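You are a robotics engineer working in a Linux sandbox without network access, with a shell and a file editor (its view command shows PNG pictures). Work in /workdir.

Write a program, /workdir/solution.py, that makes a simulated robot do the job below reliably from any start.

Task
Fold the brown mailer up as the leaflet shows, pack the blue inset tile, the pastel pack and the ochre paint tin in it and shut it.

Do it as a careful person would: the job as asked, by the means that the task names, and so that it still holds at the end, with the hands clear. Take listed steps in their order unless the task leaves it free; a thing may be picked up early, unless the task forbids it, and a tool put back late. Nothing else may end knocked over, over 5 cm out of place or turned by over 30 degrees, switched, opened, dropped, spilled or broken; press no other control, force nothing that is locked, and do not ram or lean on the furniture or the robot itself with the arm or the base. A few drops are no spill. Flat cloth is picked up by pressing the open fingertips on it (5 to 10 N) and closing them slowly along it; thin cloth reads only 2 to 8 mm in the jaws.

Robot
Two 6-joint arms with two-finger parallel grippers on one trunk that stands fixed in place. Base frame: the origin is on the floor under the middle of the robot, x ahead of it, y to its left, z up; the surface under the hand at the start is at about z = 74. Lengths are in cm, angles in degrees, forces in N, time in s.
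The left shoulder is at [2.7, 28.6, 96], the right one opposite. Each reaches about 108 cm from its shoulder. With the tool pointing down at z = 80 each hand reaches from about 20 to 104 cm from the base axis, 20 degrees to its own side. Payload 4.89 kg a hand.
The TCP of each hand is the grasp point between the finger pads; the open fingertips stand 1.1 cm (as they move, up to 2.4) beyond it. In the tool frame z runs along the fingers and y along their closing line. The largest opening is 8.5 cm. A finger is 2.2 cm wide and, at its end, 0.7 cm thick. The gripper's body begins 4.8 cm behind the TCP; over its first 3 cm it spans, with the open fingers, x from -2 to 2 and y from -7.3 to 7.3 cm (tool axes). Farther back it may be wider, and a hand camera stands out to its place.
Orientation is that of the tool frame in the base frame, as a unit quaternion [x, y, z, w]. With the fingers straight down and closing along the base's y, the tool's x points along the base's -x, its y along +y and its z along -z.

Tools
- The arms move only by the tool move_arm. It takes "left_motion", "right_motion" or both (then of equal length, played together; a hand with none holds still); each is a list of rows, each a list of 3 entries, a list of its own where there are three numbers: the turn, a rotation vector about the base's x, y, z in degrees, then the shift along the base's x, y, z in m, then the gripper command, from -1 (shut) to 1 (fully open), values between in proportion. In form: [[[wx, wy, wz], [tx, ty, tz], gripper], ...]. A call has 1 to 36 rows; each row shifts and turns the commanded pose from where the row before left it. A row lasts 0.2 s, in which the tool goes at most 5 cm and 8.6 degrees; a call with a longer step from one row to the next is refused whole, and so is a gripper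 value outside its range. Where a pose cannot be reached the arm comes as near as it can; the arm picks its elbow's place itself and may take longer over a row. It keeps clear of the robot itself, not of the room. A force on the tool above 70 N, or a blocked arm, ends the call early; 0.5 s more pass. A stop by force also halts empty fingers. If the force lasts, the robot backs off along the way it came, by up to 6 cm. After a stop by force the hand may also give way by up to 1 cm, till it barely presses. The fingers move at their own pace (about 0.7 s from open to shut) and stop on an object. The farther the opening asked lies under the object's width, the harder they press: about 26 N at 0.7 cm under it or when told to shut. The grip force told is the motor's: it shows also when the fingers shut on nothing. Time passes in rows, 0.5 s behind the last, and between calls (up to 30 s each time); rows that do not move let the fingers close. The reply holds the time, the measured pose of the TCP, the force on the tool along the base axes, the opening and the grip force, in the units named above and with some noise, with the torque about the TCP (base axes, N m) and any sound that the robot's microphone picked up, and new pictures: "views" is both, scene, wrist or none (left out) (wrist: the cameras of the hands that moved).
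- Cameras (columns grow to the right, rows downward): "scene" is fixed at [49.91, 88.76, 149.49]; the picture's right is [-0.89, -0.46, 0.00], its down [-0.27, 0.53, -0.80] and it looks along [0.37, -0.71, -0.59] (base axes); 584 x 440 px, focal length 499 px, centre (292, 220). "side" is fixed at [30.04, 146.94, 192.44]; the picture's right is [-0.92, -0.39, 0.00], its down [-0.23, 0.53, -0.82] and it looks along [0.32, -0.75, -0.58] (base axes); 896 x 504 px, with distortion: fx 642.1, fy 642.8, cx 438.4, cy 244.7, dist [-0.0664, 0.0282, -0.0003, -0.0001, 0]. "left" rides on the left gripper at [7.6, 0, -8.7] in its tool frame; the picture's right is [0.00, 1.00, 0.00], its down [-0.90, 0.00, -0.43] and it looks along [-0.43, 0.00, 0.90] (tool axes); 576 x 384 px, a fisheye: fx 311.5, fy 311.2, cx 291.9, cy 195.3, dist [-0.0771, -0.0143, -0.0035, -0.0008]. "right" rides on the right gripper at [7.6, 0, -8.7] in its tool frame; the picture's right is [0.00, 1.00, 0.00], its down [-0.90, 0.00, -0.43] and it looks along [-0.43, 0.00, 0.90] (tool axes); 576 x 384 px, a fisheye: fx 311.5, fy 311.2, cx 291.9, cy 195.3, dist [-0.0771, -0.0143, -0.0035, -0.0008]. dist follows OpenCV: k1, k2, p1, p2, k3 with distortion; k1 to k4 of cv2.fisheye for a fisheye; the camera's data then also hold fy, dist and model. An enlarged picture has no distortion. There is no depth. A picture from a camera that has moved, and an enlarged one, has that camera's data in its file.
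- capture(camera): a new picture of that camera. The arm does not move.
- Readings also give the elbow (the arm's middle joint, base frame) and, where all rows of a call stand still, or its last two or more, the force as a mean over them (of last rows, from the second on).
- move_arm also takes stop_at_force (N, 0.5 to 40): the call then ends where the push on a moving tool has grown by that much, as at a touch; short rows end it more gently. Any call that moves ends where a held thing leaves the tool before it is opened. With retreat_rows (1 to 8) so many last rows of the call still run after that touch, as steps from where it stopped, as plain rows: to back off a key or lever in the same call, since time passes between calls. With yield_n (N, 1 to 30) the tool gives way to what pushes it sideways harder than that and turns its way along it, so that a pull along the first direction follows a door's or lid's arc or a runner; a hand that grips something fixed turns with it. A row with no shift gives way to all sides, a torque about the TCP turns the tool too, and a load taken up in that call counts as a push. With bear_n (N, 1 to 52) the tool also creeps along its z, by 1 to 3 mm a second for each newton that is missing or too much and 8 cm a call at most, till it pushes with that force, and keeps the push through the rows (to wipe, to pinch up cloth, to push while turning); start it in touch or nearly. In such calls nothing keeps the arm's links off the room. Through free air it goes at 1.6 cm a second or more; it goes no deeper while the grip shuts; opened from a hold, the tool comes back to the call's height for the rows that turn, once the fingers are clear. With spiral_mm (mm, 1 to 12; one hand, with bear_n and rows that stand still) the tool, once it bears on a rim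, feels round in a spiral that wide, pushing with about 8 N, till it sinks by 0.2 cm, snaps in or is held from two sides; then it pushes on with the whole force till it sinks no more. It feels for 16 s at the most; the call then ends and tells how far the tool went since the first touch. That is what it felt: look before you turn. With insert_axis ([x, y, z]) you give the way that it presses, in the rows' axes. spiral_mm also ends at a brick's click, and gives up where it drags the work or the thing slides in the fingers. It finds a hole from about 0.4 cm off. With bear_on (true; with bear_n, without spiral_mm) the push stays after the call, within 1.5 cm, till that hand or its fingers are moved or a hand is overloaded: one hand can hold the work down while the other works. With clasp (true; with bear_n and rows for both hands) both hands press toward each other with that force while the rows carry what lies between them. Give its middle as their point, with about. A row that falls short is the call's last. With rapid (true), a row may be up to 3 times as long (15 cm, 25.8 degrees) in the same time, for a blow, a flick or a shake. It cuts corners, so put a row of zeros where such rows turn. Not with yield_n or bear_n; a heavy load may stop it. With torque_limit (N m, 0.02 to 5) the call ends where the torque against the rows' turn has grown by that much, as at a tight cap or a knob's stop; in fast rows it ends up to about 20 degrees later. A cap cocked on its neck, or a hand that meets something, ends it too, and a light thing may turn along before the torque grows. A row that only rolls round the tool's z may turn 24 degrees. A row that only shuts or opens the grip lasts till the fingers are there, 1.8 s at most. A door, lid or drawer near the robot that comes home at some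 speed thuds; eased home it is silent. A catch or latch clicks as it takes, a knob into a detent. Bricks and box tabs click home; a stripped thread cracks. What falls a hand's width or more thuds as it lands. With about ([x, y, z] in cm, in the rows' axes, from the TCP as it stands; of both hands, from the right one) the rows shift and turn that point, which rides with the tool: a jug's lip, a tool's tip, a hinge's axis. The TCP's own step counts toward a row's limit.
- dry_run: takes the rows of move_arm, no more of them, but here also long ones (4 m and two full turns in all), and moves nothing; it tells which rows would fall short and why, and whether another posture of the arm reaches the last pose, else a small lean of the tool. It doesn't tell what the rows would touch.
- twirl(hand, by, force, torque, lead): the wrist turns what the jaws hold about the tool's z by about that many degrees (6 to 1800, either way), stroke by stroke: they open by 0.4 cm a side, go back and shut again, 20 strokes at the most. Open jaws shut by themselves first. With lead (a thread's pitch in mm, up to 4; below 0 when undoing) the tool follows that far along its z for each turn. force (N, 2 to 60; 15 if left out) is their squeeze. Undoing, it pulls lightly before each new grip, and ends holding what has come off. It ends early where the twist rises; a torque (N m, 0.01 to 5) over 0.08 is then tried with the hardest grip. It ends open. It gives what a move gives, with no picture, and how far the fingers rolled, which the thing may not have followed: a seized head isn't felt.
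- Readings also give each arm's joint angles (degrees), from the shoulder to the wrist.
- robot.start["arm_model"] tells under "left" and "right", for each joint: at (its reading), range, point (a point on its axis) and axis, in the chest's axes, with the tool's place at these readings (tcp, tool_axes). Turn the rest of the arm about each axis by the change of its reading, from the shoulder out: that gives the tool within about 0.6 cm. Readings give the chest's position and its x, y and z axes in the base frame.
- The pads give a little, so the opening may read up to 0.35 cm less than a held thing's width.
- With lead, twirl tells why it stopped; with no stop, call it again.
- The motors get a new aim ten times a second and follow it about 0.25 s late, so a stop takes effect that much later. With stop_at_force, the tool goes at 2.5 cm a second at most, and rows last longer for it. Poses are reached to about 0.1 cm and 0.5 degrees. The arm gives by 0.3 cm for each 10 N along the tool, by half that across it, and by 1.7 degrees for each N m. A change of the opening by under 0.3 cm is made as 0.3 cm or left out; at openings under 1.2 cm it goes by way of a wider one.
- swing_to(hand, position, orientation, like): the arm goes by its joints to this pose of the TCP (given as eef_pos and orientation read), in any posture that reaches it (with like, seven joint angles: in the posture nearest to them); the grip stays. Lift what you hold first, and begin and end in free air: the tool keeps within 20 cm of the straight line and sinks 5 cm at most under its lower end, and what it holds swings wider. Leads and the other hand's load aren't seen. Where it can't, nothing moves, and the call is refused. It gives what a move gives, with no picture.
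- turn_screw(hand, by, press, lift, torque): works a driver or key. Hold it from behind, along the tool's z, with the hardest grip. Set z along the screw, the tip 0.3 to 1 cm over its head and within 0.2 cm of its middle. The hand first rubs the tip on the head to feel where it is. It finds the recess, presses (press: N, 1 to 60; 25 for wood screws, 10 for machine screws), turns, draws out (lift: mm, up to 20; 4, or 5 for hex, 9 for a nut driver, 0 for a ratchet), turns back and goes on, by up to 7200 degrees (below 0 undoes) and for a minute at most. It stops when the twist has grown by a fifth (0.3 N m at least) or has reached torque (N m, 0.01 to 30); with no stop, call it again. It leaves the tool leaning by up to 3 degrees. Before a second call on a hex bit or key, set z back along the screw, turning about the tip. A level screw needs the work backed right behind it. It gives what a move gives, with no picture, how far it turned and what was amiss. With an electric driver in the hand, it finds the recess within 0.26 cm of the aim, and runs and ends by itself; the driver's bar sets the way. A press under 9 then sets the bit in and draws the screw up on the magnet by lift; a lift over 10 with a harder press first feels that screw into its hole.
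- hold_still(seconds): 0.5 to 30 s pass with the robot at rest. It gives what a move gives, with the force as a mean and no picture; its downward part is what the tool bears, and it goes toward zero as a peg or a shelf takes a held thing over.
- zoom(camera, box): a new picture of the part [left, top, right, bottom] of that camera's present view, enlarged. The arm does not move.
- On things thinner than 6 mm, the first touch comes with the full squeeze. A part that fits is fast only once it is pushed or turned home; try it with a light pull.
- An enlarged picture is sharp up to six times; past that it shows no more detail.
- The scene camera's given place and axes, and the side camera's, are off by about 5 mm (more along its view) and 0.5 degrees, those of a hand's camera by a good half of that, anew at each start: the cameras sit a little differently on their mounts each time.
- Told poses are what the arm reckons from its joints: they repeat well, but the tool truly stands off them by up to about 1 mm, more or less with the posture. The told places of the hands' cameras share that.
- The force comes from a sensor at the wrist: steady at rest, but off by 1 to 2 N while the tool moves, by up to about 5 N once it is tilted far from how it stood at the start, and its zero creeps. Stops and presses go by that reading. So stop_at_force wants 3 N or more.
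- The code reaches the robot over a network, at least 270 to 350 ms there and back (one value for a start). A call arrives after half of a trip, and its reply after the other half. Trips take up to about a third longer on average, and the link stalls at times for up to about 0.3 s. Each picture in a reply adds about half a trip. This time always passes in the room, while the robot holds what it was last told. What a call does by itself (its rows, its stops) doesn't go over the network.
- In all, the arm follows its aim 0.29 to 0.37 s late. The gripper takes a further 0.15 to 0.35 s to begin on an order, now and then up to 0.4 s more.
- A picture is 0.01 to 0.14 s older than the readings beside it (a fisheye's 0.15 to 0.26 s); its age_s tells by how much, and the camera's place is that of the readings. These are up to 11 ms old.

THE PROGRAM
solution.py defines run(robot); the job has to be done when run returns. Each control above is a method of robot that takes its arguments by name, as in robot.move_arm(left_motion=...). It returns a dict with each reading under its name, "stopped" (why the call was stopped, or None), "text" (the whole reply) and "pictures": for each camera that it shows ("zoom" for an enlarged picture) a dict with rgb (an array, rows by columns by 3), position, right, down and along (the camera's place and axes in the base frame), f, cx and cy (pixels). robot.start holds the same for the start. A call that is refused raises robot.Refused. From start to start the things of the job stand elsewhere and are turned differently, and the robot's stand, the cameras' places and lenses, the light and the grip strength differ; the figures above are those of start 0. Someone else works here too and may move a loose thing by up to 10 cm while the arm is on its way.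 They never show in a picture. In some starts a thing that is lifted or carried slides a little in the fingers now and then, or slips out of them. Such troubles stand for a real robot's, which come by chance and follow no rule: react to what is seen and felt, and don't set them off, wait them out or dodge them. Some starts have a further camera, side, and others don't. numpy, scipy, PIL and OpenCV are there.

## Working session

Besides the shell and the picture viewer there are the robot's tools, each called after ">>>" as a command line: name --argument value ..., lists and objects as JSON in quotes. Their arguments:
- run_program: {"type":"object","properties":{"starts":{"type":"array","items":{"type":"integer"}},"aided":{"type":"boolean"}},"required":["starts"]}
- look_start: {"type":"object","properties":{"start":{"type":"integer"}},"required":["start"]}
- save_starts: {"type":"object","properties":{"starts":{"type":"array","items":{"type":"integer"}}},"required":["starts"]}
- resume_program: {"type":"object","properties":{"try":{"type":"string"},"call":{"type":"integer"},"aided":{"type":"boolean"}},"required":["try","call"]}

Start 0 reads:
t: 0.0
left_eef_pos: [53.52, 16.58, 106.73]
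left_orientation: [0.001, 1.0, 0.0, 0.0]
left_ft_force: [0.0, 0.0, 0.0]
left_ft_torque: [0.0, 0.0, 0.0]
left_gripper_width: 8.53
left_grasp_force: 0.1
left_joint angles: [13.7, 5.0, 0.0, 95.9, 100.9, 90.0, 13.7]
left_elbow: [9.39, 40.41, 138.3]
right_eef_pos: [66.02, -27.36, 97.28]
right_orientation: [0.0, 1.0, 0.0, 0.0]
right_ft_force: [0.0, 0.0, 0.0]
right_ft_torque: [0.0, 0.0, 0.0]
right_gripper_width: 8.53
right_grasp_force: 0.0
right_joint angles: [1.2, 19.1, 0.0, 92.8, 112.0, 90.0, 1.2]
right_elbow: [19.89, -40.99, 136.09]
chest position: [0.01, -0.0, 96.01]
chest axes: [[1.0, 0.0, 0.0], [0.0, 1.0, 0.0], [0.0, 0.0, 1.0]]
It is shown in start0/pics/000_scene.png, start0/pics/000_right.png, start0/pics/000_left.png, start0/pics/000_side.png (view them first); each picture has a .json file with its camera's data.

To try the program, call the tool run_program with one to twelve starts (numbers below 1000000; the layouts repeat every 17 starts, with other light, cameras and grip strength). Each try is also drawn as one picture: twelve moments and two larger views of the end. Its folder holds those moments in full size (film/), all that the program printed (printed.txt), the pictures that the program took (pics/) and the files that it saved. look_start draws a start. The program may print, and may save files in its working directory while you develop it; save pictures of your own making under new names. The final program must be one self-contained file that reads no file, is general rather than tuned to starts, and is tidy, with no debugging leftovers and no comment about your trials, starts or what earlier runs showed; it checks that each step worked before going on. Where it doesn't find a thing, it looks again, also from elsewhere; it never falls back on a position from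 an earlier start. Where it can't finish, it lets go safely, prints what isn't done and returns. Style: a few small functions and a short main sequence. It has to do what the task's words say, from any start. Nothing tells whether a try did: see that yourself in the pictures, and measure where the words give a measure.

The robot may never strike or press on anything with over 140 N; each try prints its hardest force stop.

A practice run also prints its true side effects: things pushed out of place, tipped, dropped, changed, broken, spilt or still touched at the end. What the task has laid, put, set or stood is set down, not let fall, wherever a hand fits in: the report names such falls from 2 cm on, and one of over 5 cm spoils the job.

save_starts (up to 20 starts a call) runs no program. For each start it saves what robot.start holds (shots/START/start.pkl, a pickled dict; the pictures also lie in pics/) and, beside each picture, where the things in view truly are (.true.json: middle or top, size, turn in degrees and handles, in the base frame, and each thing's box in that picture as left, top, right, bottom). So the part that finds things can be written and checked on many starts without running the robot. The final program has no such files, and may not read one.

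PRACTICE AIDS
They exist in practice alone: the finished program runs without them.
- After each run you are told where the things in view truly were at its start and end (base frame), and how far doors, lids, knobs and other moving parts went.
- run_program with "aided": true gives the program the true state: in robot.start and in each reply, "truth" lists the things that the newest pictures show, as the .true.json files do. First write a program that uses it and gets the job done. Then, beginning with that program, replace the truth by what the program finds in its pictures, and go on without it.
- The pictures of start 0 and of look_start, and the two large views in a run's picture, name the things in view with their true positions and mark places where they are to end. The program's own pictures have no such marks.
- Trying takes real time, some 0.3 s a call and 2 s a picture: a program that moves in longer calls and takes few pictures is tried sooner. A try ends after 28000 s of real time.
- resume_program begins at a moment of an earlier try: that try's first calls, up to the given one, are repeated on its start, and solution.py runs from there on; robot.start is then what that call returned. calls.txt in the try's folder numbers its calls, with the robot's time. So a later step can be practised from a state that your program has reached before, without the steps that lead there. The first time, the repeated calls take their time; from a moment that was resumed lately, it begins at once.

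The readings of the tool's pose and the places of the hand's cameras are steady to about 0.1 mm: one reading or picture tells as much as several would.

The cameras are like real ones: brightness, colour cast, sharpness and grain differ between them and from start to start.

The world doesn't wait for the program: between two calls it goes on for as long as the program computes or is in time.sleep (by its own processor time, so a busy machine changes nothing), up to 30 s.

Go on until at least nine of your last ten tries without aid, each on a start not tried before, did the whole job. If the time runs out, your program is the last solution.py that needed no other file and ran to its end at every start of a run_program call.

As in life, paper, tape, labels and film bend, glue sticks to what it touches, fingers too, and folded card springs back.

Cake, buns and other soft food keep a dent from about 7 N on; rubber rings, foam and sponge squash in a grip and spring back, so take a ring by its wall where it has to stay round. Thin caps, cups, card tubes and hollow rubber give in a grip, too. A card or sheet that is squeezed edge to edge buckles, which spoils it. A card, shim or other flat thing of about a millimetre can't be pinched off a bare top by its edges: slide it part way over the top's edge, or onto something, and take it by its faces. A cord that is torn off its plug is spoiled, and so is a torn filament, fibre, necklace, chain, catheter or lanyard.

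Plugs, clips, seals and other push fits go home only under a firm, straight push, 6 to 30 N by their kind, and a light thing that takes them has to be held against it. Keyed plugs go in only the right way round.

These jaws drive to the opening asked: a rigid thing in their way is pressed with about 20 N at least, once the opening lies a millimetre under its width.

```bash
cd /workdir; ls -laR . | head -60; cat start0/pics/*.json; nproc; free -g; python3 -V
```

```text
.:
total 16
drwxr-xr-x  4 agent agent 4096 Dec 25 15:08 .
drwxr-xr-x 22 root  root  4096 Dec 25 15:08 ..
drwxr-xr-x  2 agent agent 4096 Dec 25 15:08 pics
drwxr-xr-x  3 agent agent 4096 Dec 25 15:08 start0

./pics:
total 8
drwxr-xr-x 2 agent agent 4096 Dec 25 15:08 .
drwxr-xr-x 4 agent agent 4096 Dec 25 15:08 ..

./start0:
total 12
drwxr-xr-x 3 agent agent 4096 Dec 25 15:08 .
drwxr-xr-x 4 agent agent 4096 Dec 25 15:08 ..
drwxr-xr-x 2 agent agent 4096 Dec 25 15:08 pics

./start0/pics:
total 1748
drwxr-xr-x 2 agent agent   4096 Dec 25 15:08 .
drwxr-xr-x 3 agent agent   4096 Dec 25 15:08 ..
-rw-r--r-- 1 agent agent    270 Jan  1  1970 000_left.json
-rw-r--r-- 1 agent agent 349196 Jan  1  1970 000_left.png
-rw-r--r-- 1 agent agent    275 Jan  1  1970 000_right.json
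-rw-r--r-- 1 agent agent 339478 Jan  1  1970 000_right.png
-rw-r--r-- 1 agent agent    196 Jan  1  1970 000_scene.json
-rw-r--r-- 1 agent agent 425275 Jan  1  1970 000_scene.png
-rw-r--r-- 1 agent agent    274 Jan  1  1970 000_side.json
-rw-r--r-- 1 agent agent 644109 Jan  1  1970 000_side.png
{"position": [45.89, 16.6, 115.41], "right": [0.0013, 1.0, -0.0003], "down": [0.9023, -0.001, 0.431], "along": [0.431, -0.0008, -0.9023], "f": 311.5, "cx": 291.9, "cy": 195.3, "fy": 311.2, "dist": [-0.0771, -0.0143, -0.0035, -0.0008], "model": "fisheye", "age_s": 0.195}{"position": [58.37, -27.29, 105.99], "right": [0.0007, 1.0, -0.0003], "down": [0.9023, -0.0004, 0.4312], "along": [0.4312, -0.0006, -0.9023], "f": 311.5, "cx": 291.9, "cy": 195.3, "fy": 311.2, "dist": [-0.0771, -0.0143, -0.0035, -0.0008], "model": "fisheye", "age_s": 0.203}{"position": [49.91, 88.76, 149.49], "right": [-0.8888, -0.4582, 0.0], "down": [-0.2725, 0.5285, -0.804], "along": [0.3684, -0.7146, -0.5946], "f": 499.1, "cx": 292.0, "cy": 220.0, "age_s": 0.113}{"position": [30.04, 146.94, 192.44], "right": [-0.9208, -0.39, 0.0], "down": [-0.2258, 0.533, -0.8154], "along": [0.318, -0.7509, -0.5789], "f": 642.1, "cx": 438.4, "cy": 244.7, "fy": 642.8, "dist": [-0.0664, 0.0282, -0.0003, -0.0001, 0], "model": "radial", "age_s": 0.091}2
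               total        used        free      shared  buff/cache   available
Mem:               3           0           3           0           0           3
Swap:              0           0           0
Python 3.13.15
```

View /workdir/start0/pics/000_scene.png

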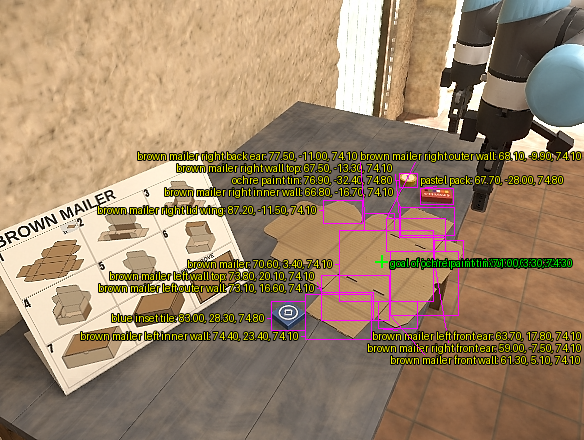

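View /workdir/start0/pics/000_right.png

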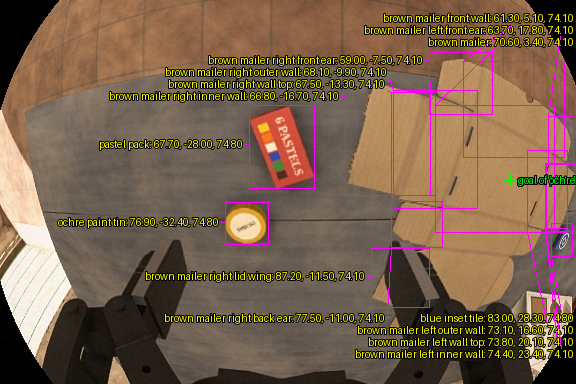

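View /workdir/start0/pics/000_left.png

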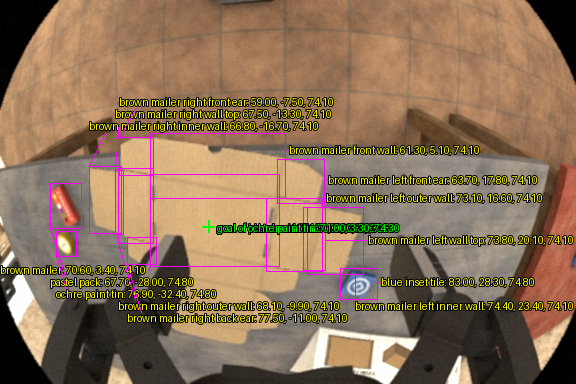

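View /workdir/start0/pics/000_side.png

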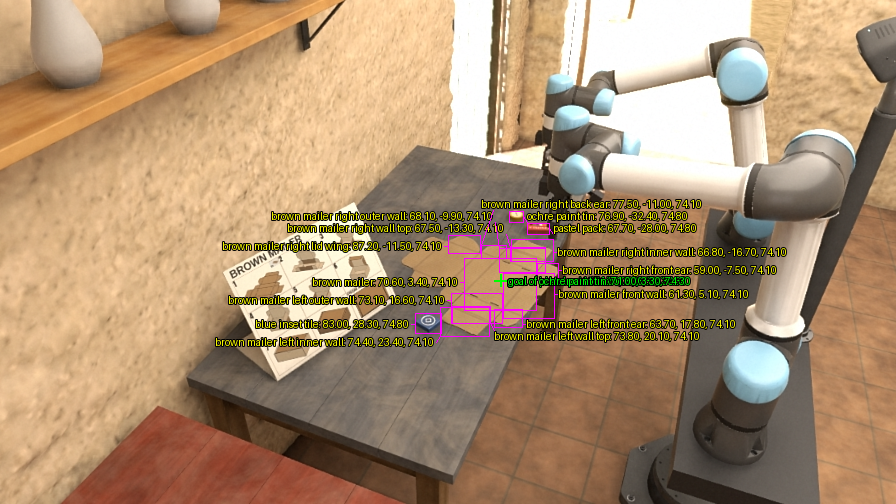

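>>> save_starts --starts '[0,1,2,3,4,5,6,7,8,9,10,11,12,13,14,15,16]'

```text
shots/0: start.pkl, pics/000_scene.true.json, pics/000_right.true.json, pics/000_left.true.json, pics/000_side.true.json
shots/1: start.pkl, pics/000_scene.true.json, pics/000_right.true.json, pics/000_left.true.json, pics/000_side.true.json
shots/2: start.pkl, pics/000_scene.true.json, pics/000_right.true.json, pics/000_left.true.json, pics/000_side.true.json
shots/3: start.pkl, pics/000_scene.true.json, pics/000_right.true.json, pics/000_left.true.json, pics/000_side.true.json
shots/4: start.pkl, pics/000_scene.true.json, pics/000_right.true.json, pics/000_left.true.json, pics/000_side.true.json
shots/5: start.pkl, pics/000_scene.true.json, pics/000_right.true.json, pics/000_left.true.json, pics/000_side.true.json
shots/6: start.pkl, pics/000_scene.true.json, pics/000_right.true.json, pics/000_left.true.json, pics/000_side.true.json
shots/7: start.pkl, pics/000_scene.true.json, pics/000_right.true.json, pics/000_left.true.json, pics/000_side.true.json
shots/8: start.pkl, pics/000_scene.true.json, pics/000_right.true.json, pics/000_left.true.json, pics/000_side.true.json
shots/9: start.pkl, pics/000_scene.true.json, pics/000_right.true.json, pics/000_left.true.json, pics/000_side.true.json
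shots/10: start.pkl, pics/000_scene.true.json, pics/000_right.true.json, pics/000_left.true.json, pics/000_side.true.json
shots/11: start.pkl, pics/000_scene.true.json, pics/000_right.true.json, pics/000_left.true.json, pics/000_side.true.json
shots/12: start.pkl, pics/000_scene.true.json, pics/000_right.true.json, pics/000_left.true.json, pics/000_side.true.json
shots/13: start.pkl, pics/000_scene.true.json, pics/000_right.true.json, pics/000_left.true.json, pics/000_side.true.json
shots/14: start.pkl, pics/000_scene.true.json, pics/000_right.true.json, pics/000_left.true.json, pics/000_side.true.json
shots/15: start.pkl, pics/000_scene.true.json, pics/000_right.true.json, pics/000_left.true.json, pics/000_side.true.json
shots/16: start.pkl, pics/000_scene.true.json, pics/000_right.true.json, pics/000_left.true.json, pics/000_side.true.json
```

```bash
cd /workdir; ls -R shots/0; cat shots/0/pics/000_scene.true.json; echo; python3 -c "
import pickle
d=pickle.load(open('shots/0/start.pkl','rb'))
for k,v in d.items():
    if k=='pictures':
        for c,p in v.items(): print(c,{a:(b if a!='rgb' else b.shape) for a,b in p.items()})
    else: print(k,v)
"
```

```text
shots/0:
pics
start.pkl

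shots/0/pics:
000_left.json
000_left.png
000_left.true.json
000_right.json
000_right.png
000_right.true.json
000_scene.json
000_scene.png
000_scene.true.json
000_side.json
000_side.png
000_side.true.json
{"time_s": 0.0, "things": [{"name": "brown mailer", "centre": [70.6, 3.4, 74.1], "size": [20.6, 12.8, 0.3], "yaw": -101.0, "tilt": 0, "foot_top_z": [74.0, 74.3], "box": [339, 230, 433, 301]}, {"name": "blue inset tile", "centre": [83.0, 28.3, 74.8], "size": [5.0, 5.0, 1.6], "yaw": -108.0, "tilt": 0, "foot_top_z": [74.0, 75.6], "box": [271, 301, 305, 330]}, {"name": "brown mailer inside", "top": [71.0, 3.3, 74.3], "size": [16.2, 10.1], "yaw": -101.0}, {"name": "pastel pack", "centre": [67.7, -28.0, 74.8], "size": [8.0, 4.2, 1.7], "yaw": 19.0, "tilt": 0, "foot_top_z": [74.0, 75.7], "box": [420, 188, 453, 204]}, {"name": "ochre paint tin", "centre": [76.9, -32.4, 74.8], "size": [4.8, 4.8, 1.7], "yaw": -62.0, "tilt": 0, "foot_top_z": [74.0, 75.7], "box": [399, 173, 417, 187]}, {"name": "brown mailer right inner wall", "centre": [66.8, -16.7, 74.1], "handles": [[66.4, -19.0, 74.1]], "moves": "turns", "axis": [-0.98, 0.19, 0.0], "pivot": [67.4, -13.6, 74.1], "now": 0.0, "shut_open": [90.0, 0.0], "box": [400, 207, 454, 235]}, {"name": "brown mailer right wall top", "centre": [67.5, -13.3, 74.1], "moves": "turns", "axis": [-0.98, 0.19, 0.0], "pivot": [67.5, -13.0, 74.1], "now": 0.0, "shut_open": [90.0, 0.0], "box": [399, 218, 445, 237]}, {"name": "brown mailer right outer wall", "centre": [68.1, -9.9, 74.1], "moves": "turns", "axis": [-0.98, 0.19, 0.0], "pivot": [68.7, -6.8, 74.1], "now": 0.0, "shut_open": [90.0, 0.0], "box": [386, 218, 445, 251]}, {"name": "brown mailer right back ear", "centre": [77.5, -11.0, 74.1], "handles": [[76.7, -13.2, 74.1]], "moves": "turns", "axis": [-0.98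, 0.19, 0.0], "pivot": [78.2, -8.2, 74.1], "now": 0.0, "shut_open": [90.0, 0.0], "box": [364, 213, 394, 230]}, {"name": "brown mailer right front ear", "centre": [59.0, -7.5, 74.1], "handles": [[58.9, -9.9, 74.1]], "moves": "turns", "axis": [-0.98, 0.19, 0.0], "pivot": [59.3, -4.7, 74.1], "now": -0.0, "shut_open": [90.0, 0.0], "box": [434, 240, 463, 262]}, {"name": "brown mailer left front ear", "centre": [63.7, 17.8, 74.1], "handles": [[64.6, 20.0, 74.1]], "moves": "turns", "axis": [0.98, -0.19, 0.0], "pivot": [63.0, 15.0, 74.1], "now": -0.0, "shut_open": [90.0, 0.0], "box": [378, 301, 417, 328]}, {"name": "brown mailer right lid wing", "centre": [87.2, -11.5, 74.1], "handles": [[88.1, -14.0, 74.1]], "moves": "turns", "axis": [-0.98, 0.19, 0.0], "pivot": [87.4, -9.2, 74.1], "now": 0.0, "shut_open": [90.0, 0.0], "box": [323, 200, 362, 223]}, {"name": "brown mailer front wall", "centre": [61.3, 5.1, 74.1], "moves": "turns", "axis": [0.19, 0.98, 0.0], "pivot": [64.3, 4.6, 74.1], "now": 0.0, "shut_open": [90.0, 0.0], "box": [390, 251, 458, 315]}, {"name": "brown mailer left outer wall", "centre": [73.1, 16.6, 74.1], "moves": "turns", "axis": [0.98, -0.19, 0.0], "pivot": [72.5, 13.5, 74.1], "now": 0.0, "shut_open": [90.0, 0.0], "box": [321, 275, 389, 320]}, {"name": "brown mailer left wall top", "centre": [73.8, 20.1, 74.1], "moves": "turns", "axis": [0.98, -0.19, 0.0], "pivot": [73.7, 19.7, 74.1], "now": 0.0, "shut_open": [90.0, 0.0], "box": [321, 292, 373, 320]}, {"name": "brown mailer left inner wall", "centre": [74.4, 23.4, 74.1], "handles": [[74.8, 25.7, 74.1]], "moves": "turns", "axis": [0.98, -0.19, 0.0], "pivot": [73.8, 20.4, 74.1], "now": 0.0, "shut_open": [90.0, 0.0], "box": [305, 294, 371, 339]}]}
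stopped None
text t: 0.0
left_eef_pos: [53.52, 16.58, 106.73]
left_orientation: [0.001, 1.0, 0.0, 0.0]
left_ft_force: [0.0, 0.0, 0.0]
left_ft_torque: [0.0, 0.0, 0.0]
left_gripper_width: 8.53
left_grasp_force: 0.1
left_joint angles: [13.7, 5.0, 0.0, 95.9, 100.9, 90.0, 13.7]
left_elbow: [9.39, 40.41, 138.3]
right_eef_pos: [66.02, -27.36, 97.28]
right_orientation: [0.0, 1.0, 0.0, 0.0]
right_ft_force: [0.0, 0.0, 0.0]
right_ft_torque: [0.0, 0.0, 0.0]
right_gripper_width: 8.53
right_grasp_force: 0.0
right_joint angles: [1.2, 19.1, 0.0, 92.8, 112.0, 90.0, 1.2]
right_elbow: [19.89, -40.99, 136.09]
chest position: [0.01, -0.0, 96.01]
chest axes: [[1.0, 0.0, 0.0], [0.0, 1.0, 0.0], [0.0, 0.0, 1.0]]
t 0.0
left_eef_pos [53.52, 16.58, 106.73]
left_orientation [0.001, 1.0, 0.0, 0.0]
left_ft_force [0.0, 0.0, 0.0]
left_ft_torque [0.0, 0.0, 0.0]
left_gripper_width 8.53
left_grasp_force 0.1
left_joint angles [13.7, 5.0, 0.0, 95.9, 100.9, 90.0, 13.7]
left_elbow [9.39, 40.41, 138.3]
right_eef_pos [66.02, -27.36, 97.28]
right_orientation [0.0, 1.0, 0.0, 0.0]
right_ft_force [0.0, 0.0, 0.0]
right_ft_torque [0.0, 0.0, 0.0]
right_gripper_width 8.53
right_grasp_force 0.0
right_joint angles [1.2, 19.1, 0.0, 92.8, 112.0, 90.0, 1.2]
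right_elbow [19.89, -40.99, 136.09]
chest position [0.01, -0.0, 96.01]
chest axes [[1.0, 0.0, 0.0], [0.0, 1.0, 0.0], [0.0, 0.0, 1.0]]
scene {'position': array([ 49.91,  88.76, 149.49]), 'right': array([-0.8888, -0.4582,  0.    ]), 'down': array([-0.2725,  0.5285, -0.804 ]), 'along': array([ 0.3684, -0.7146, -0.5946]), 'f': 499.1, 'cx': 292.0, 'cy': 220.0, 'age_s': 0.113, 'rgb': (440, 584, 3)}
right {'position': array([ 58.37, -27.29, 105.99]), 'right': array([ 7.e-04,  1.e+00, -3.e-04]), 'down': array([ 9.023e-01, -4.000e-04,  4.312e-01]), 'along': array([ 4.312e-01, -6.000e-04, -9.023e-01]), 'f': 311.5, 'cx': 291.9, 'cy': 195.3, 'fy': 311.2, 'dist': array([-0.0771, -0.0143, -0.0035, -0.0008]), 'model': 'fisheye', 'age_s': 0.203, 'rgb': (384, 576, 3)}
left {'position': array([ 45.89,  16.6 , 115.41]), 'right': array([ 1.3e-03,  1.0e+00, -3.0e-04]), 'down': array([ 0.9023, -0.001 ,  0.431 ]), 'along': array([ 4.310e-01, -8.000e-04, -9.023e-01]), 'f': 311.5, 'cx': 291.9, 'cy': 195.3, 'fy': 311.2, 'dist': array([-0.0771, -0.0143, -0.0035, -0.0008]), 'model': 'fisheye', 'age_s': 0.195, 'rgb': (384, 576, 3)}
side {'position': array([ 30.04, 146.94, 192.44]), 'right': array([-0.9208, -0.39  ,  0.    ]), 'down': array([-0.2258,  0.533 , -0.8154]), 'along': array([ 0.318 , -0.7509, -0.5789]), 'f': 642.1, 'cx': 438.4, 'cy': 244.7, 'fy': 642.8, 'dist': array([-0.0664,  0.0282, -0.0003, -0.0001,  0.    ]), 'model': 'radial', 'age_s': 0.091, 'rgb': (504, 896, 3)}
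arm_model {'left': {'at': [13.74, 5.0, 0.0, 95.89, 100.89, 89.99, 13.69], 'range': [[-170.0, 170.0], [-95.0, 112.0], [0.0, 0.0], [2.0, 164.0], [-66.0, 273.0], [-170.0, 170.0], [-175.0, 175.0]], 'point': [[6.0, 42.0, 0.0], [2.72, 28.59, 0.0], [2.72, 28.59, 0.0], [9.44, 40.44, 42.34], [46.83, 31.3, 34.93], [43.81, 18.96, 34.93], [53.52, 16.58, 24.93]], 'axis': [[0.0, 0.0, -1.0], [0.2375, 0.9714, 0.0], [0.0, 0.0, 0.0], [0.2375, 0.9714, 0.0], [-0.2375, -0.9714, 0.0], [0.9714, -0.2375, -0.0001], [0.0001, 0.0001, 1.0]], 'slides': [False, False, False, False, False, False, False], 'tcp': [53.52, 16.58, 10.73], 'tool_axes': [[-1.0, 0.001, 0.0001], [0.001, 1.0, -0.0001], [-0.0001, -0.0001, -1.0]]}, 'right': {'at': [1.18, 19.15, 0.0, 92.82, 111.98, 90.0, 1.19], 'range': [[-170.0, 170.0], [-95.0, 112.0], [0.0, 0.0], [2.0, 164.0], [-66.0, 273.0], [-170.0, 170.0], [-175.0, 175.0]], 'point': [[6.0, -42.0, 0.0], [5.72, -28.2, 0.0], [5.72, -28.2, 0.0], [19.92, -41.01, 40.15], [56.27, -40.26, 25.49], [56.01, -27.56, 25.49], [66.01, -27.36, 15.49]], 'axis': [[0.0, 0.0, 1.0], [-0.0207, 0.9998, 0.0], [0.0, 0.0, 0.0], [-0.0207, 0.9998, 0.0], [0.0207, -0.9998, 0.0], [-0.9998, -0.0207, -0.0002], [0.0002, 0.0001, -1.0]], 'slides': [False, False, False, False, False, False, False], 'tcp': [66.01, -27.36, 1.28], 'tool_axes': [[-1.0, 0.0001, -0.0002], [0.0001, 1.0, 0.0001], [0.0002, 0.0001, -1.0]]}}
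```

```bash
cd /workdir; mkdir -p v; python3 -c "
import pickle,json,cv2,numpy as np
ims=[]
for s in range(17):
    d=pickle.load(open(f'shots/{s}/start.pkl','rb'))
    print(s,list(d['pictures']),d['left_eef_pos'],d['right_eef_pos'],d['pictures']['scene']['position'],d['pictures']['scene']['rgb'].shape,d['chest position'], d['left_orientation'],d['right_orientation'])
    T={}
    for c in d['pictures']:
        for t in json.load(open(f'shots/{s}/pics/000_{c}.true.json'))['things']: T[t['name']]=t
    for n,t in T.items():
        if 'size' in t: print('    ',n,t.get('centre',t.get('top')),t['size'],t['yaw'])
    im=cv2.resize(d['pictures']['scene']['rgb'],(584,440))
    ims.append(im[...,::-1])
ims.append(np.zeros_like(ims[0]))
for k in range(3):
    cv2.imwrite(f'v/m{k}.png',np.vstack([np.hstack(ims[6*k:6*k+3]),np.hstack(ims[6*k+3:6*k+6])]))
"
```

```text
0 ['scene', 'right', 'left', 'side'] [53.52, 16.58, 106.73] [66.02, -27.36, 97.28] [ 49.91  88.76 149.49] (440, 584, 3) [0.01, -0.0, 96.01] [0.001, 1.0, 0.0, 0.0] [0.0, 1.0, 0.0, 0.0]
     brown mailer [70.6, 3.4, 74.1] [20.6, 12.8, 0.3] -101.0
     blue inset tile [83.0, 28.3, 74.8] [5.0, 5.0, 1.6] -108.0
     brown mailer inside [71.0, 3.3, 74.3] [16.2, 10.1] -101.0
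     pastel pack [67.7, -28.0, 74.8] [8.0, 4.2, 1.7] 19.0
     ochre paint tin [76.9, -32.4, 74.8] [4.8, 4.8, 1.7] -62.0
1 ['scene', 'right', 'left', 'side'] [63.3, 22.81, 97.68] [61.83, -32.1, 104.53] [ 97.96 -50.71 161.4 ] (440, 584, 3) [0.01, 0.0, 96.02] [0.0, 1.0, 0.0, 0.0] [0.0, 1.0, -0.001, 0.0]
     brown mailer [71.3, -2.1, 74.1] [20.6, 12.8, 0.3] -100.0
     blue inset tile [80.7, 33.3, 74.8] [5.0, 5.0, 1.6] -80.0
     brown mailer inside [71.7, -2.1, 74.3] [16.2, 10.1] -100.0
     pastel pack [71.0, -30.7, 74.8] [8.0, 4.2, 1.7] -12.0
     ochre paint tin [91.3, -25.0, 74.8] [4.8, 4.8, 1.7] -102.0
2 ['scene', 'right', 'left', 'side'] [54.98, 11.03, 102.56] [61.52, -38.08, 102.19] [ 47.8   63.95 167.89] (440, 584, 3) [0.01, -0.02, 96.01] [0.0, 1.0, 0.0, 0.0] [0.0, 1.0, -0.001, 0.001]
     brown mailer [72.3, -1.5, 74.1] [20.6, 12.8, 0.3] -114.0
     blue inset tile [65.0, 21.6, 74.8] [5.0, 5.0, 1.6] -93.0
     brown mailer inside [72.6, -1.6, 74.3] [16.2, 10.1] -114.0
     pastel pack [73.8, -38.6, 74.8] [8.0, 4.2, 1.7] -32.0
     ochre paint tin [83.9, -31.4, 74.8] [4.8, 4.8, 1.7] -53.0
3 ['scene', 'right', 'left', 'side'] [57.43, 20.86, 104.54] [66.62, -41.65, 105.84] [ 37.39 -49.4  161.62] (440, 584, 3) [0.01, -0.01, 96.02] [-0.001, 1.0, -0.001, -0.001] [0.0, 1.0, 0.0, 0.0]
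     brown mailer [73.8, -5.6, 74.1] [20.6, 12.8, 0.3] -78.0
     blue inset tile [75.7, 36.7, 74.8] [5.0, 5.0, 1.6] -108.0
     brown mailer inside [74.2, -5.5, 74.3] [16.2, 10.1] -78.0
     pastel pack [67.6, -34.1, 74.8] [8.0, 4.2, 1.7] -1.0
     ochre paint tin [88.7, -35.0, 74.8] [4.8, 4.8, 1.7] -98.0
4 ['scene', 'right', 'left', 'side'] [59.29, 17.53, 99.6] [54.54, -28.87, 100.49] [ 54.15 -76.77 142.03] (440, 584, 3) [-0.01, 0.0, 96.0] [0.0, 1.0, 0.0, 0.0] [0.001, 1.0, 0.0, 0.0]
     brown mailer [72.4, -5.1, 74.1] [20.6, 12.8, 0.3] -118.0
     blue inset tile [69.0, 34.3, 74.8] [5.0, 5.0, 1.6] -54.0
     brown mailer inside [72.8, -5.3, 74.3] [16.2, 10.1] -118.0
     pastel pack [74.9, -29.6, 74.8] [8.0, 4.2, 1.7] 2.0
     ochre paint tin [78.8, -36.8, 74.8] [4.8, 4.8, 1.7] -93.0
5 ['scene', 'right', 'left', 'side'] [63.84, 19.73, 100.42] [61.29, -25.73, 104.81] [ 61.85  79.7  157.88] (440, 584, 3) [0.01, -0.0, 96.01] [0.001, 1.0, 0.0, 0.001] [0.0, 1.0, 0.0, 0.001]
     brown mailer [74.0, -2.3, 74.1] [20.6, 12.8, 0.3] -93.0
     blue inset tile [86.7, 24.6, 74.8] [5.0, 5.0, 1.6] -54.0
     brown mailer inside [74.4, -2.3, 74.3] [16.2, 10.1] -93.0
     pastel pack [68.5, -33.8, 74.8] [8.0, 4.2, 1.7] -32.0
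     ochre paint tin [86.0, -23.9, 74.8] [4.8, 4.8, 1.7] -82.0
6 ['scene', 'right', 'left', 'side'] [65.08, 16.69, 99.58] [57.51, -30.59, 106.04] [ 82.38 -55.67 161.07] (440, 584, 3) [-0.01, -0.01, 96.01] [0.0, 1.0, 0.0, 0.0] [0.001, 1.0, 0.0, 0.0]
     brown mailer [73.9, -6.4, 74.1] [20.6, 12.8, 0.3] -73.0
     blue inset tile [79.6, 33.5, 74.8] [5.0, 5.0, 1.6] -57.0
     brown mailer inside [74.2, -6.3, 74.3] [16.2, 10.1] -73.0
     pastel pack [73.5, -34.8, 74.8] [8.0, 4.2, 1.7] -33.0
     ochre paint tin [95.6, -20.9, 74.8] [4.8, 4.8, 1.7] -108.0
7 ['scene', 'right', 'left', 'side'] [53.27, 17.46, 104.57] [65.84, -30.69, 98.35] [ 41.89 115.58 164.36] (440, 584, 3) [0.0, -0.01, 96.01] [0.0, 1.0, 0.0, 0.0] [0.0, 1.0, 0.0, 0.0]
     brown mailer [73.2, -5.9, 74.1] [20.6, 12.8, 0.3] -109.0
     blue inset tile [75.3, 31.8, 74.8] [5.0, 5.0, 1.6] -60.0
     brown mailer inside [73.5, -6.0, 74.3] [16.2, 10.1] -109.0
     pastel pack [74.8, -36.9, 74.8] [8.0, 4.2, 1.7] -2.0
     ochre paint tin [94.2, -31.0, 74.8] [4.8, 4.8, 1.7] -105.0
8 ['scene', 'right', 'left', 'side'] [64.73, 22.13, 98.78] [61.21, -40.81, 102.68] [ 72.27  88.58 152.1 ] (440, 584, 3) [-0.01, 0.0, 95.99] [0.0, 1.0, 0.0, 0.0] [0.0, 1.0, -0.001, -0.001]
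     brown mailer [76.0, -4.8, 74.1] [20.6, 12.8, 0.3] -123.0
     blue inset tile [83.1, 29.7, 74.8] [5.0, 5.0, 1.6] -57.0
     brown mailer inside [76.3, -5.0, 74.3] [16.2, 10.1] -123.0
     pastel pack [75.2, -38.2, 74.8] [8.0, 4.2, 1.7] 5.0
     ochre paint tin [84.0, -33.4, 74.8] [4.8, 4.8, 1.7] -88.0
9 ['scene', 'right', 'left', 'side'] [63.23, 17.07, 102.68] [50.24, -24.85, 104.22] [ 19.68  71.27 139.7 ] (440, 584, 3) [0.0, 0.01, 96.0] [0.0, 1.0, 0.0, 0.001] [-0.001, 1.0, 0.0, 0.001]
     brown mailer [70.1, -1.7, 74.1] [20.6, 12.8, 0.3] -106.0
     blue inset tile [64.7, 31.7, 74.8] [5.0, 5.0, 1.6] -99.0
     brown mailer inside [70.5, -1.8, 74.3] [16.2, 10.1] -106.0
     pastel pack [69.8, -35.2, 74.8] [8.0, 4.2, 1.7] -17.0
     ochre paint tin [79.4, -31.6, 74.8] [4.8, 4.8, 1.7] -100.0
10 ['scene', 'right', 'left', 'side'] [58.3, 16.46, 100.8] [62.23, -37.84, 104.52] [ 68.84 -82.64 142.8 ] (440, 584, 3) [-0.01, 0.01, 96.0] [0.0, 1.0, -0.001, 0.001] [-0.001, 1.0, -0.001, 0.001]
     brown mailer [69.8, -6.6, 74.1] [20.6, 12.8, 0.3] -85.0
     blue inset tile [67.7, 30.1, 74.8] [5.0, 5.0, 1.6] -88.0
     brown mailer inside [70.2, -6.6, 74.3] [16.2, 10.1] -85.0
     pastel pack [71.6, -40.9, 74.8] [8.0, 4.2, 1.7] -16.0
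     ochre paint tin [91.8, -38.0, 74.8] [4.8, 4.8, 1.7] -88.0
11 ['scene', 'right', 'left', 'side'] [65.34, 17.29, 102.99] [63.56, -38.71, 101.96] [ 24.82  98.15 155.09] (440, 584, 3) [-0.0, 0.01, 96.0] [0.0, 1.0, 0.0, 0.0] [0.0, 1.0, -0.001, 0.0]
     brown mailer [72.3, -4.6, 74.1] [20.6, 12.8, 0.3] -86.0
     blue inset tile [83.7, 33.7, 74.8] [5.0, 5.0, 1.6] -73.0
     brown mailer inside [72.7, -4.5, 74.3] [16.2, 10.1] -86.0
     pastel pack [74.2, -35.4, 74.8] [8.0, 4.2, 1.7] 19.0
     ochre paint tin [85.8, -34.0, 74.8] [4.8, 4.8, 1.7] -63.0
12 ['scene', 'right', 'left', 'side'] [56.31, 20.99, 101.04] [62.86, -35.28, 102.98] [ 73.3   94.62 146.8 ] (440, 584, 3) [0.01, -0.0, 95.98] [0.0, 1.0, 0.0, 0.0] [0.0, 1.0, 0.0, 0.0]
     brown mailer [71.8, -5.8, 74.1] [20.6, 12.8, 0.3] -67.0
     blue inset tile [71.3, 36.5, 74.8] [5.0, 5.0, 1.6] -48.0
     brown mailer inside [72.1, -5.7, 74.3] [16.2, 10.1] -67.0
     pastel pack [73.9, -34.0, 74.8] [8.0, 4.2, 1.7] -18.0
     ochre paint tin [94.9, -19.9, 74.8] [4.8, 4.8, 1.7] -124.0
13 ['scene', 'right', 'left', 'side'] [57.14, 20.5, 104.98] [54.37, -34.73, 100.93] [ 22.48 -56.48 200.41] (440, 584, 3) [0.01, -0.01, 95.99] [0.0, 1.0, 0.0, 0.0] [0.0, 1.0, 0.0, 0.0]
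     brown mailer [71.9, -5.0, 74.1] [20.6, 12.8, 0.3] -67.0
     blue inset tile [75.2, 29.1, 74.8] [5.0, 5.0, 1.6] -71.0
     brown mailer inside [72.2, -4.8, 74.3] [16.2, 10.1] -67.0
     pastel pack [74.9, -43.3, 74.8] [8.0, 4.2, 1.7] 18.0
     ochre paint tin [86.3, -39.0, 74.8] [4.8, 4.8, 1.7] -103.0
14 ['scene', 'right', 'left', 'side'] [53.83, 15.6, 103.83] [67.59, -28.55, 103.57] [ 51.07  84.41 152.82] (440, 584, 3) [0.0, 0.0, 96.0] [0.0, 1.0, 0.0, 0.0] [0.0, 1.0, 0.0, 0.0]
     brown mailer [72.1, -1.6, 74.1] [20.6, 12.8, 0.3] -109.0
     blue inset tile [83.0, 36.2, 74.8] [5.0, 5.0, 1.6] -112.0
     brown mailer inside [72.5, -1.7, 74.3] [16.2, 10.1] -109.0
     pastel pack [72.7, -36.7, 74.8] [8.0, 4.2, 1.7] -14.0
     ochre paint tin [95.0, -31.3, 74.8] [4.8, 4.8, 1.7] -79.0
15 ['scene', 'right', 'left', 'side'] [66.19, 27.06, 106.84] [68.08, -34.31, 97.24] [ 50.87  86.76 145.11] (440, 584, 3) [-0.01, 0.0, 95.98] [0.0, 1.0, 0.0, 0.0] [0.0, 1.0, -0.001, 0.0]
     brown mailer [74.0, 4.0, 74.1] [20.6, 12.8, 0.3] -71.0
     blue inset tile [77.4, 29.0, 74.8] [5.0, 5.0, 1.6] -66.0
     brown mailer inside [74.4, 4.1, 74.3] [16.2, 10.1] -71.0
     pastel pack [70.3, -33.3, 74.8] [8.0, 4.2, 1.7] 11.0
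     ochre paint tin [73.9, -24.4, 74.8] [4.8, 4.8, 1.7] -124.0
16 ['scene', 'right', 'left', 'side'] [53.35, 17.15, 106.49] [51.45, -33.51, 107.47] [ 43.43  75.68 141.51] (440, 584, 3) [0.0, -0.01, 96.01] [0.0, 1.0, 0.0, 0.0] [0.0, 1.0, 0.0, 0.0]
     brown mailer [74.4, -7.4, 74.1] [20.6, 12.8, 0.3] -67.0
     blue inset tile [75.7, 29.7, 74.8] [5.0, 5.0, 1.6] -78.0
     brown mailer inside [74.8, -7.2, 74.3] [16.2, 10.1] -67.0
     pastel pack [68.9, -33.5, 74.8] [8.0, 4.2, 1.7] 30.0
     ochre paint tin [95.7, -24.7, 74.8] [4.8, 4.8, 1.7] -65.0
```

View /workdir/v/m0.png

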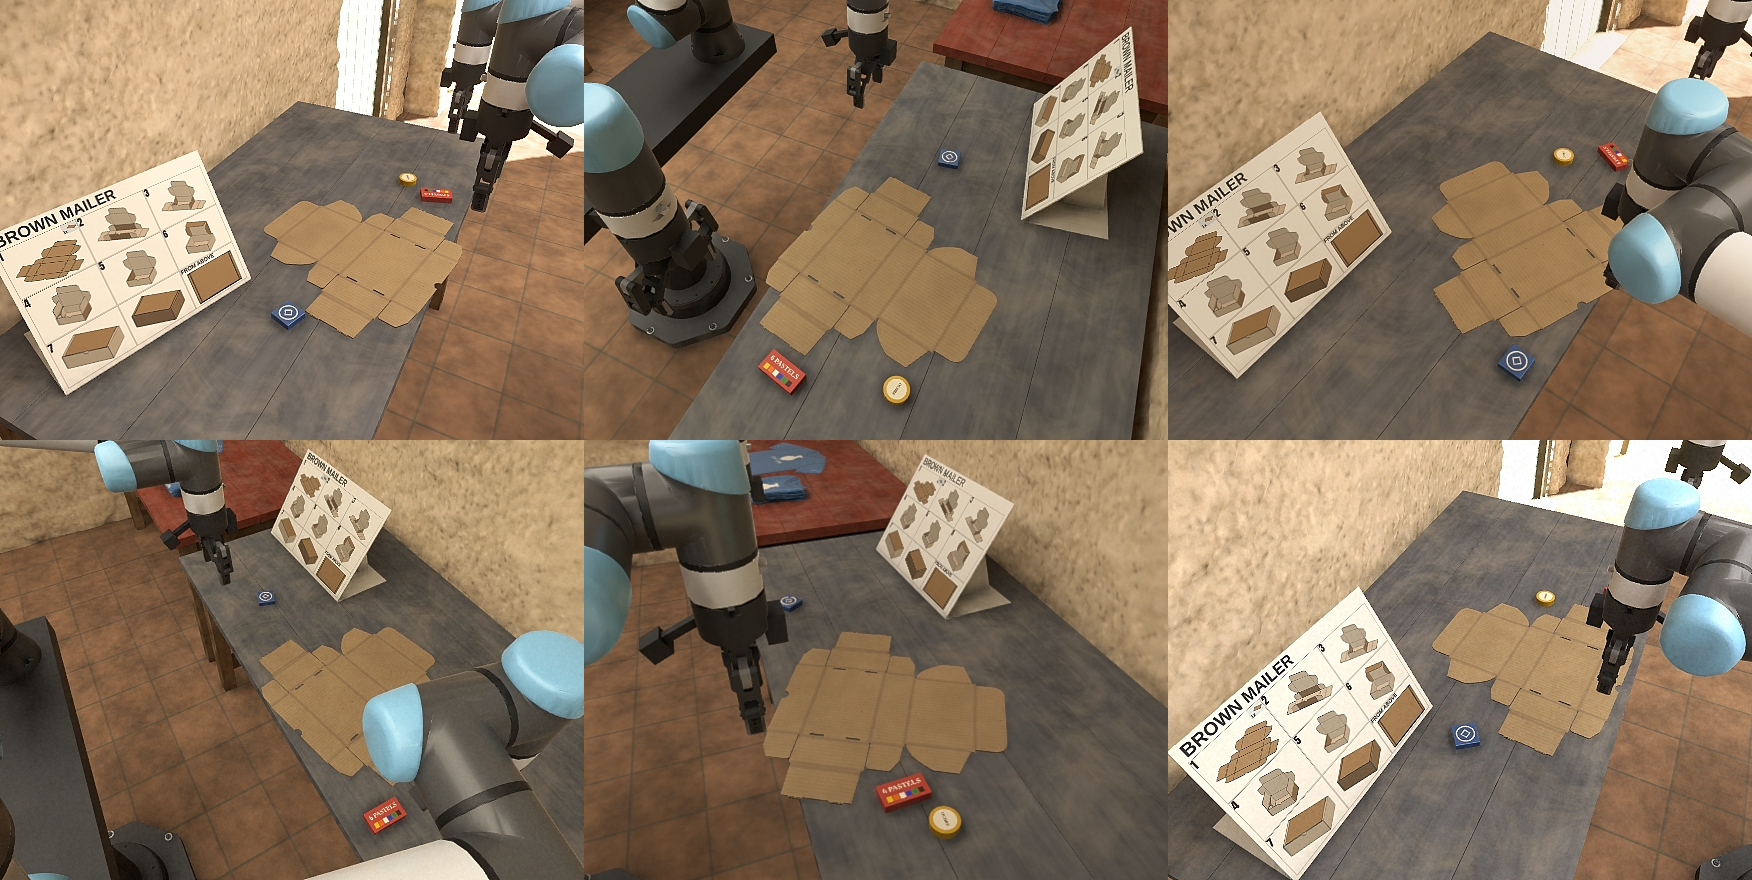

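View /workdir/v/m1.png

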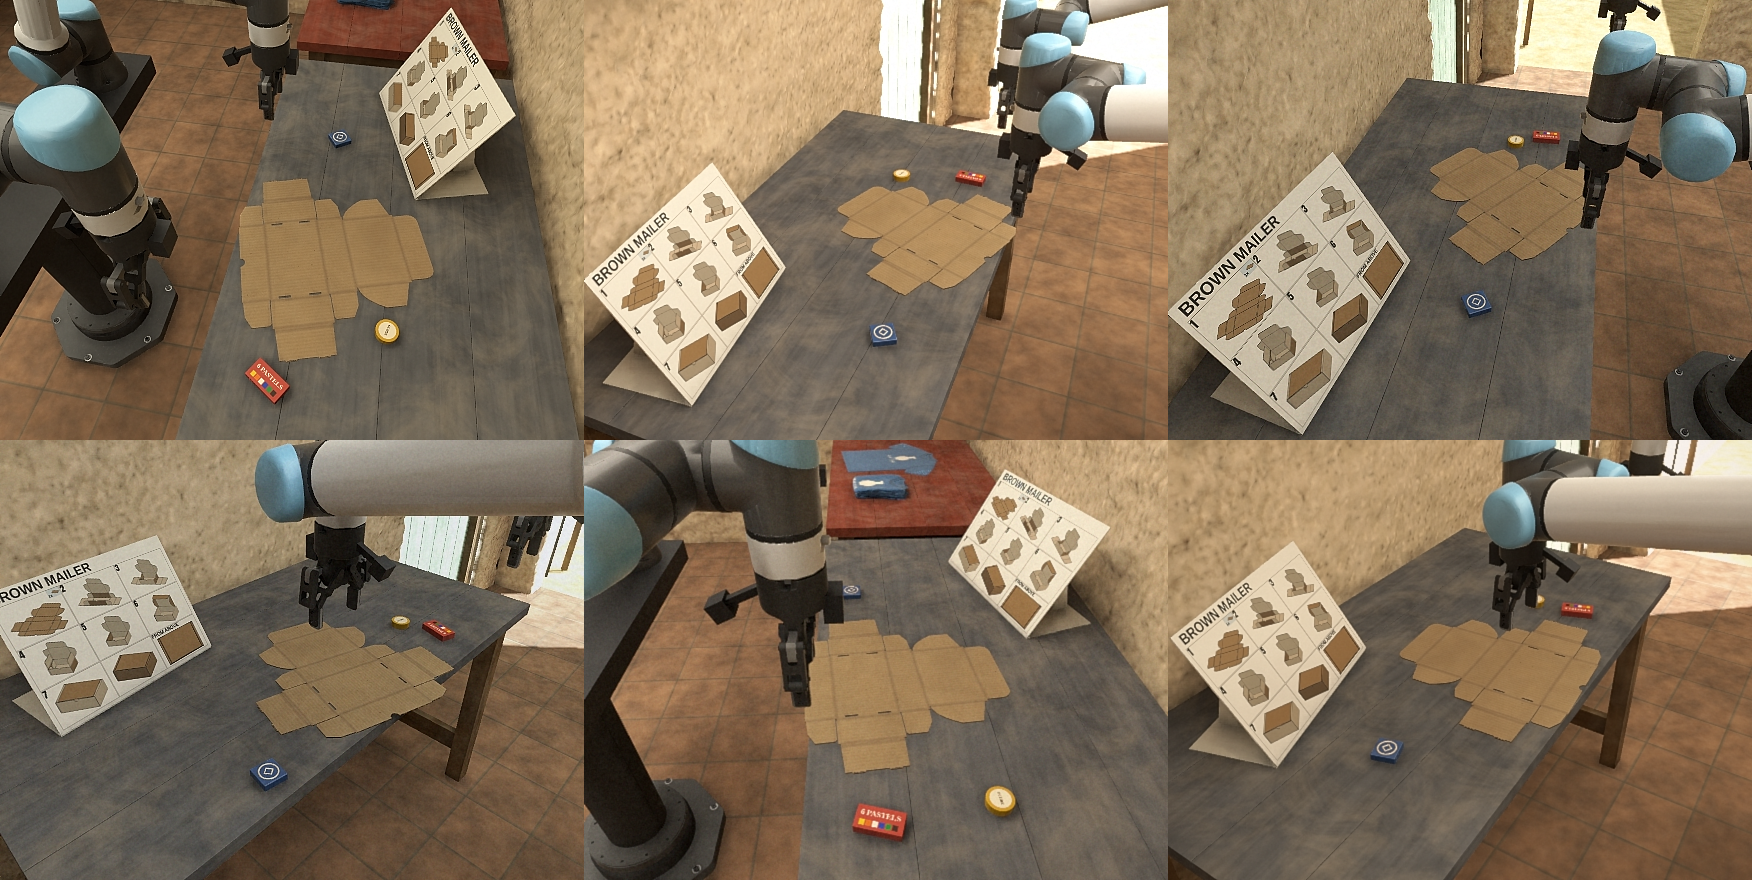

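View /workdir/v/m2.png

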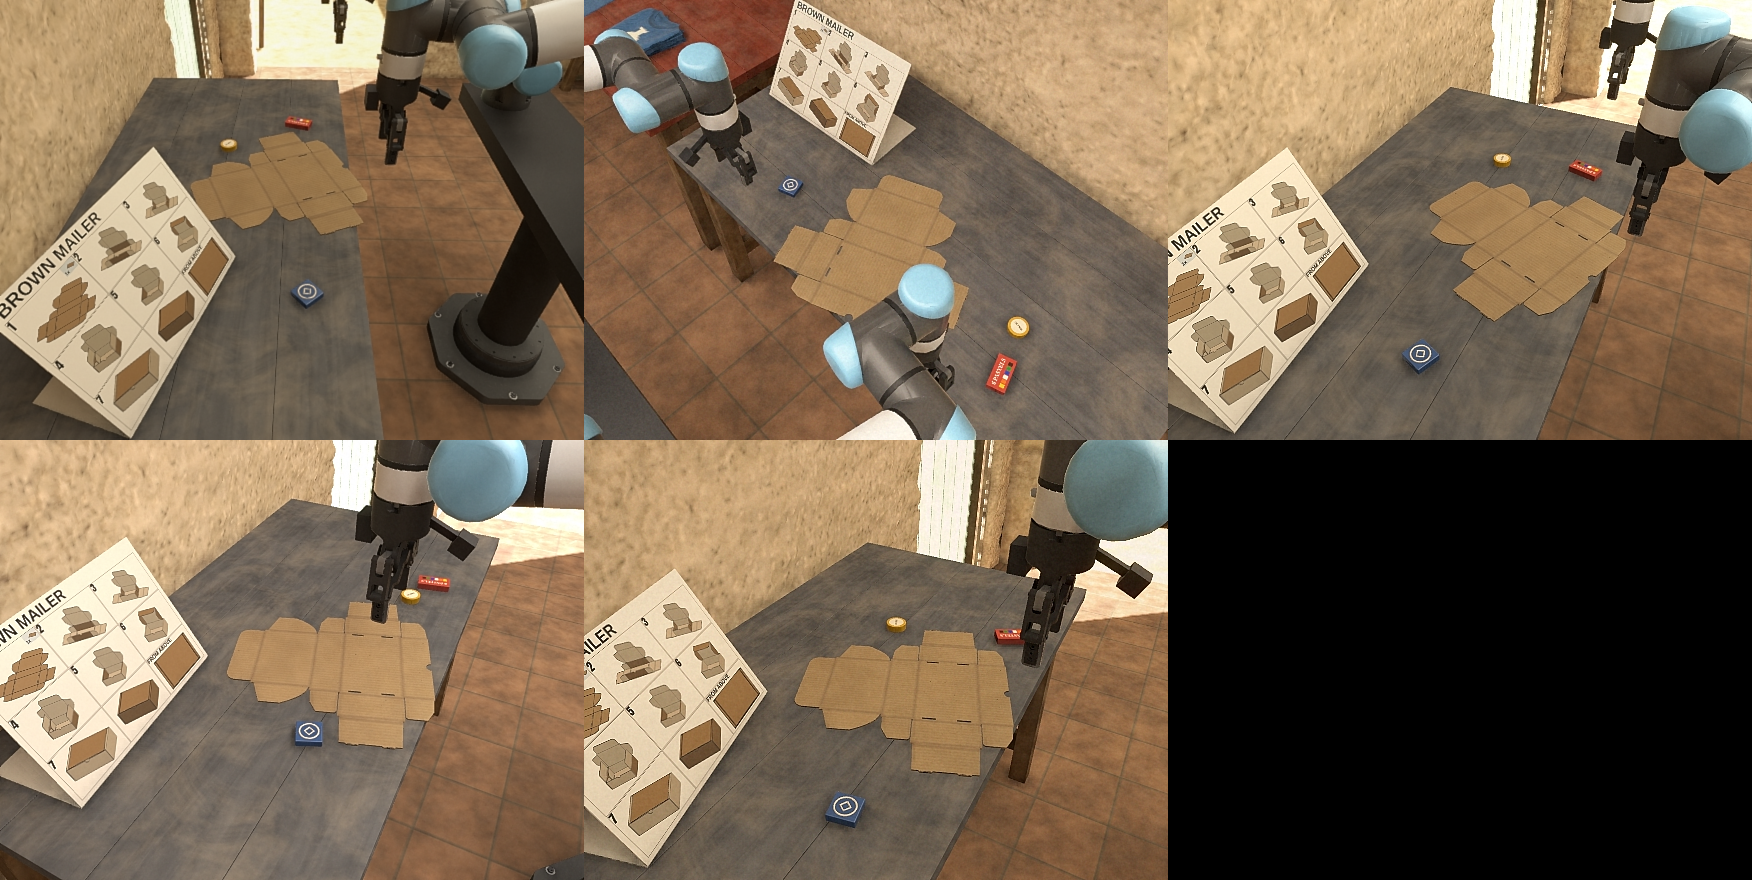

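```bash
cd /workdir; cat > solution.py <<'E'
import numpy as np, json
from PIL import Image
def run(robot):
    print(json.dumps(robot.start.get('truth'),default=str))
    for n,b in dict(a=[0,150,270,440],b=[10,220,130,320],c=[90,170,210,270],d=[30,280,150,400],e=[110,230,230,350],f=[30,330,190,440],g=[250,150,490,330]).items():
        r=robot.zoom(camera='scene',box=b)
        Image.fromarray(r['pictures']['zoom']['rgb']).save(f'z_{n}.png')
        print(r['pictures']['zoom']['rgb'].shape)
E
```

```text
(no output)
```

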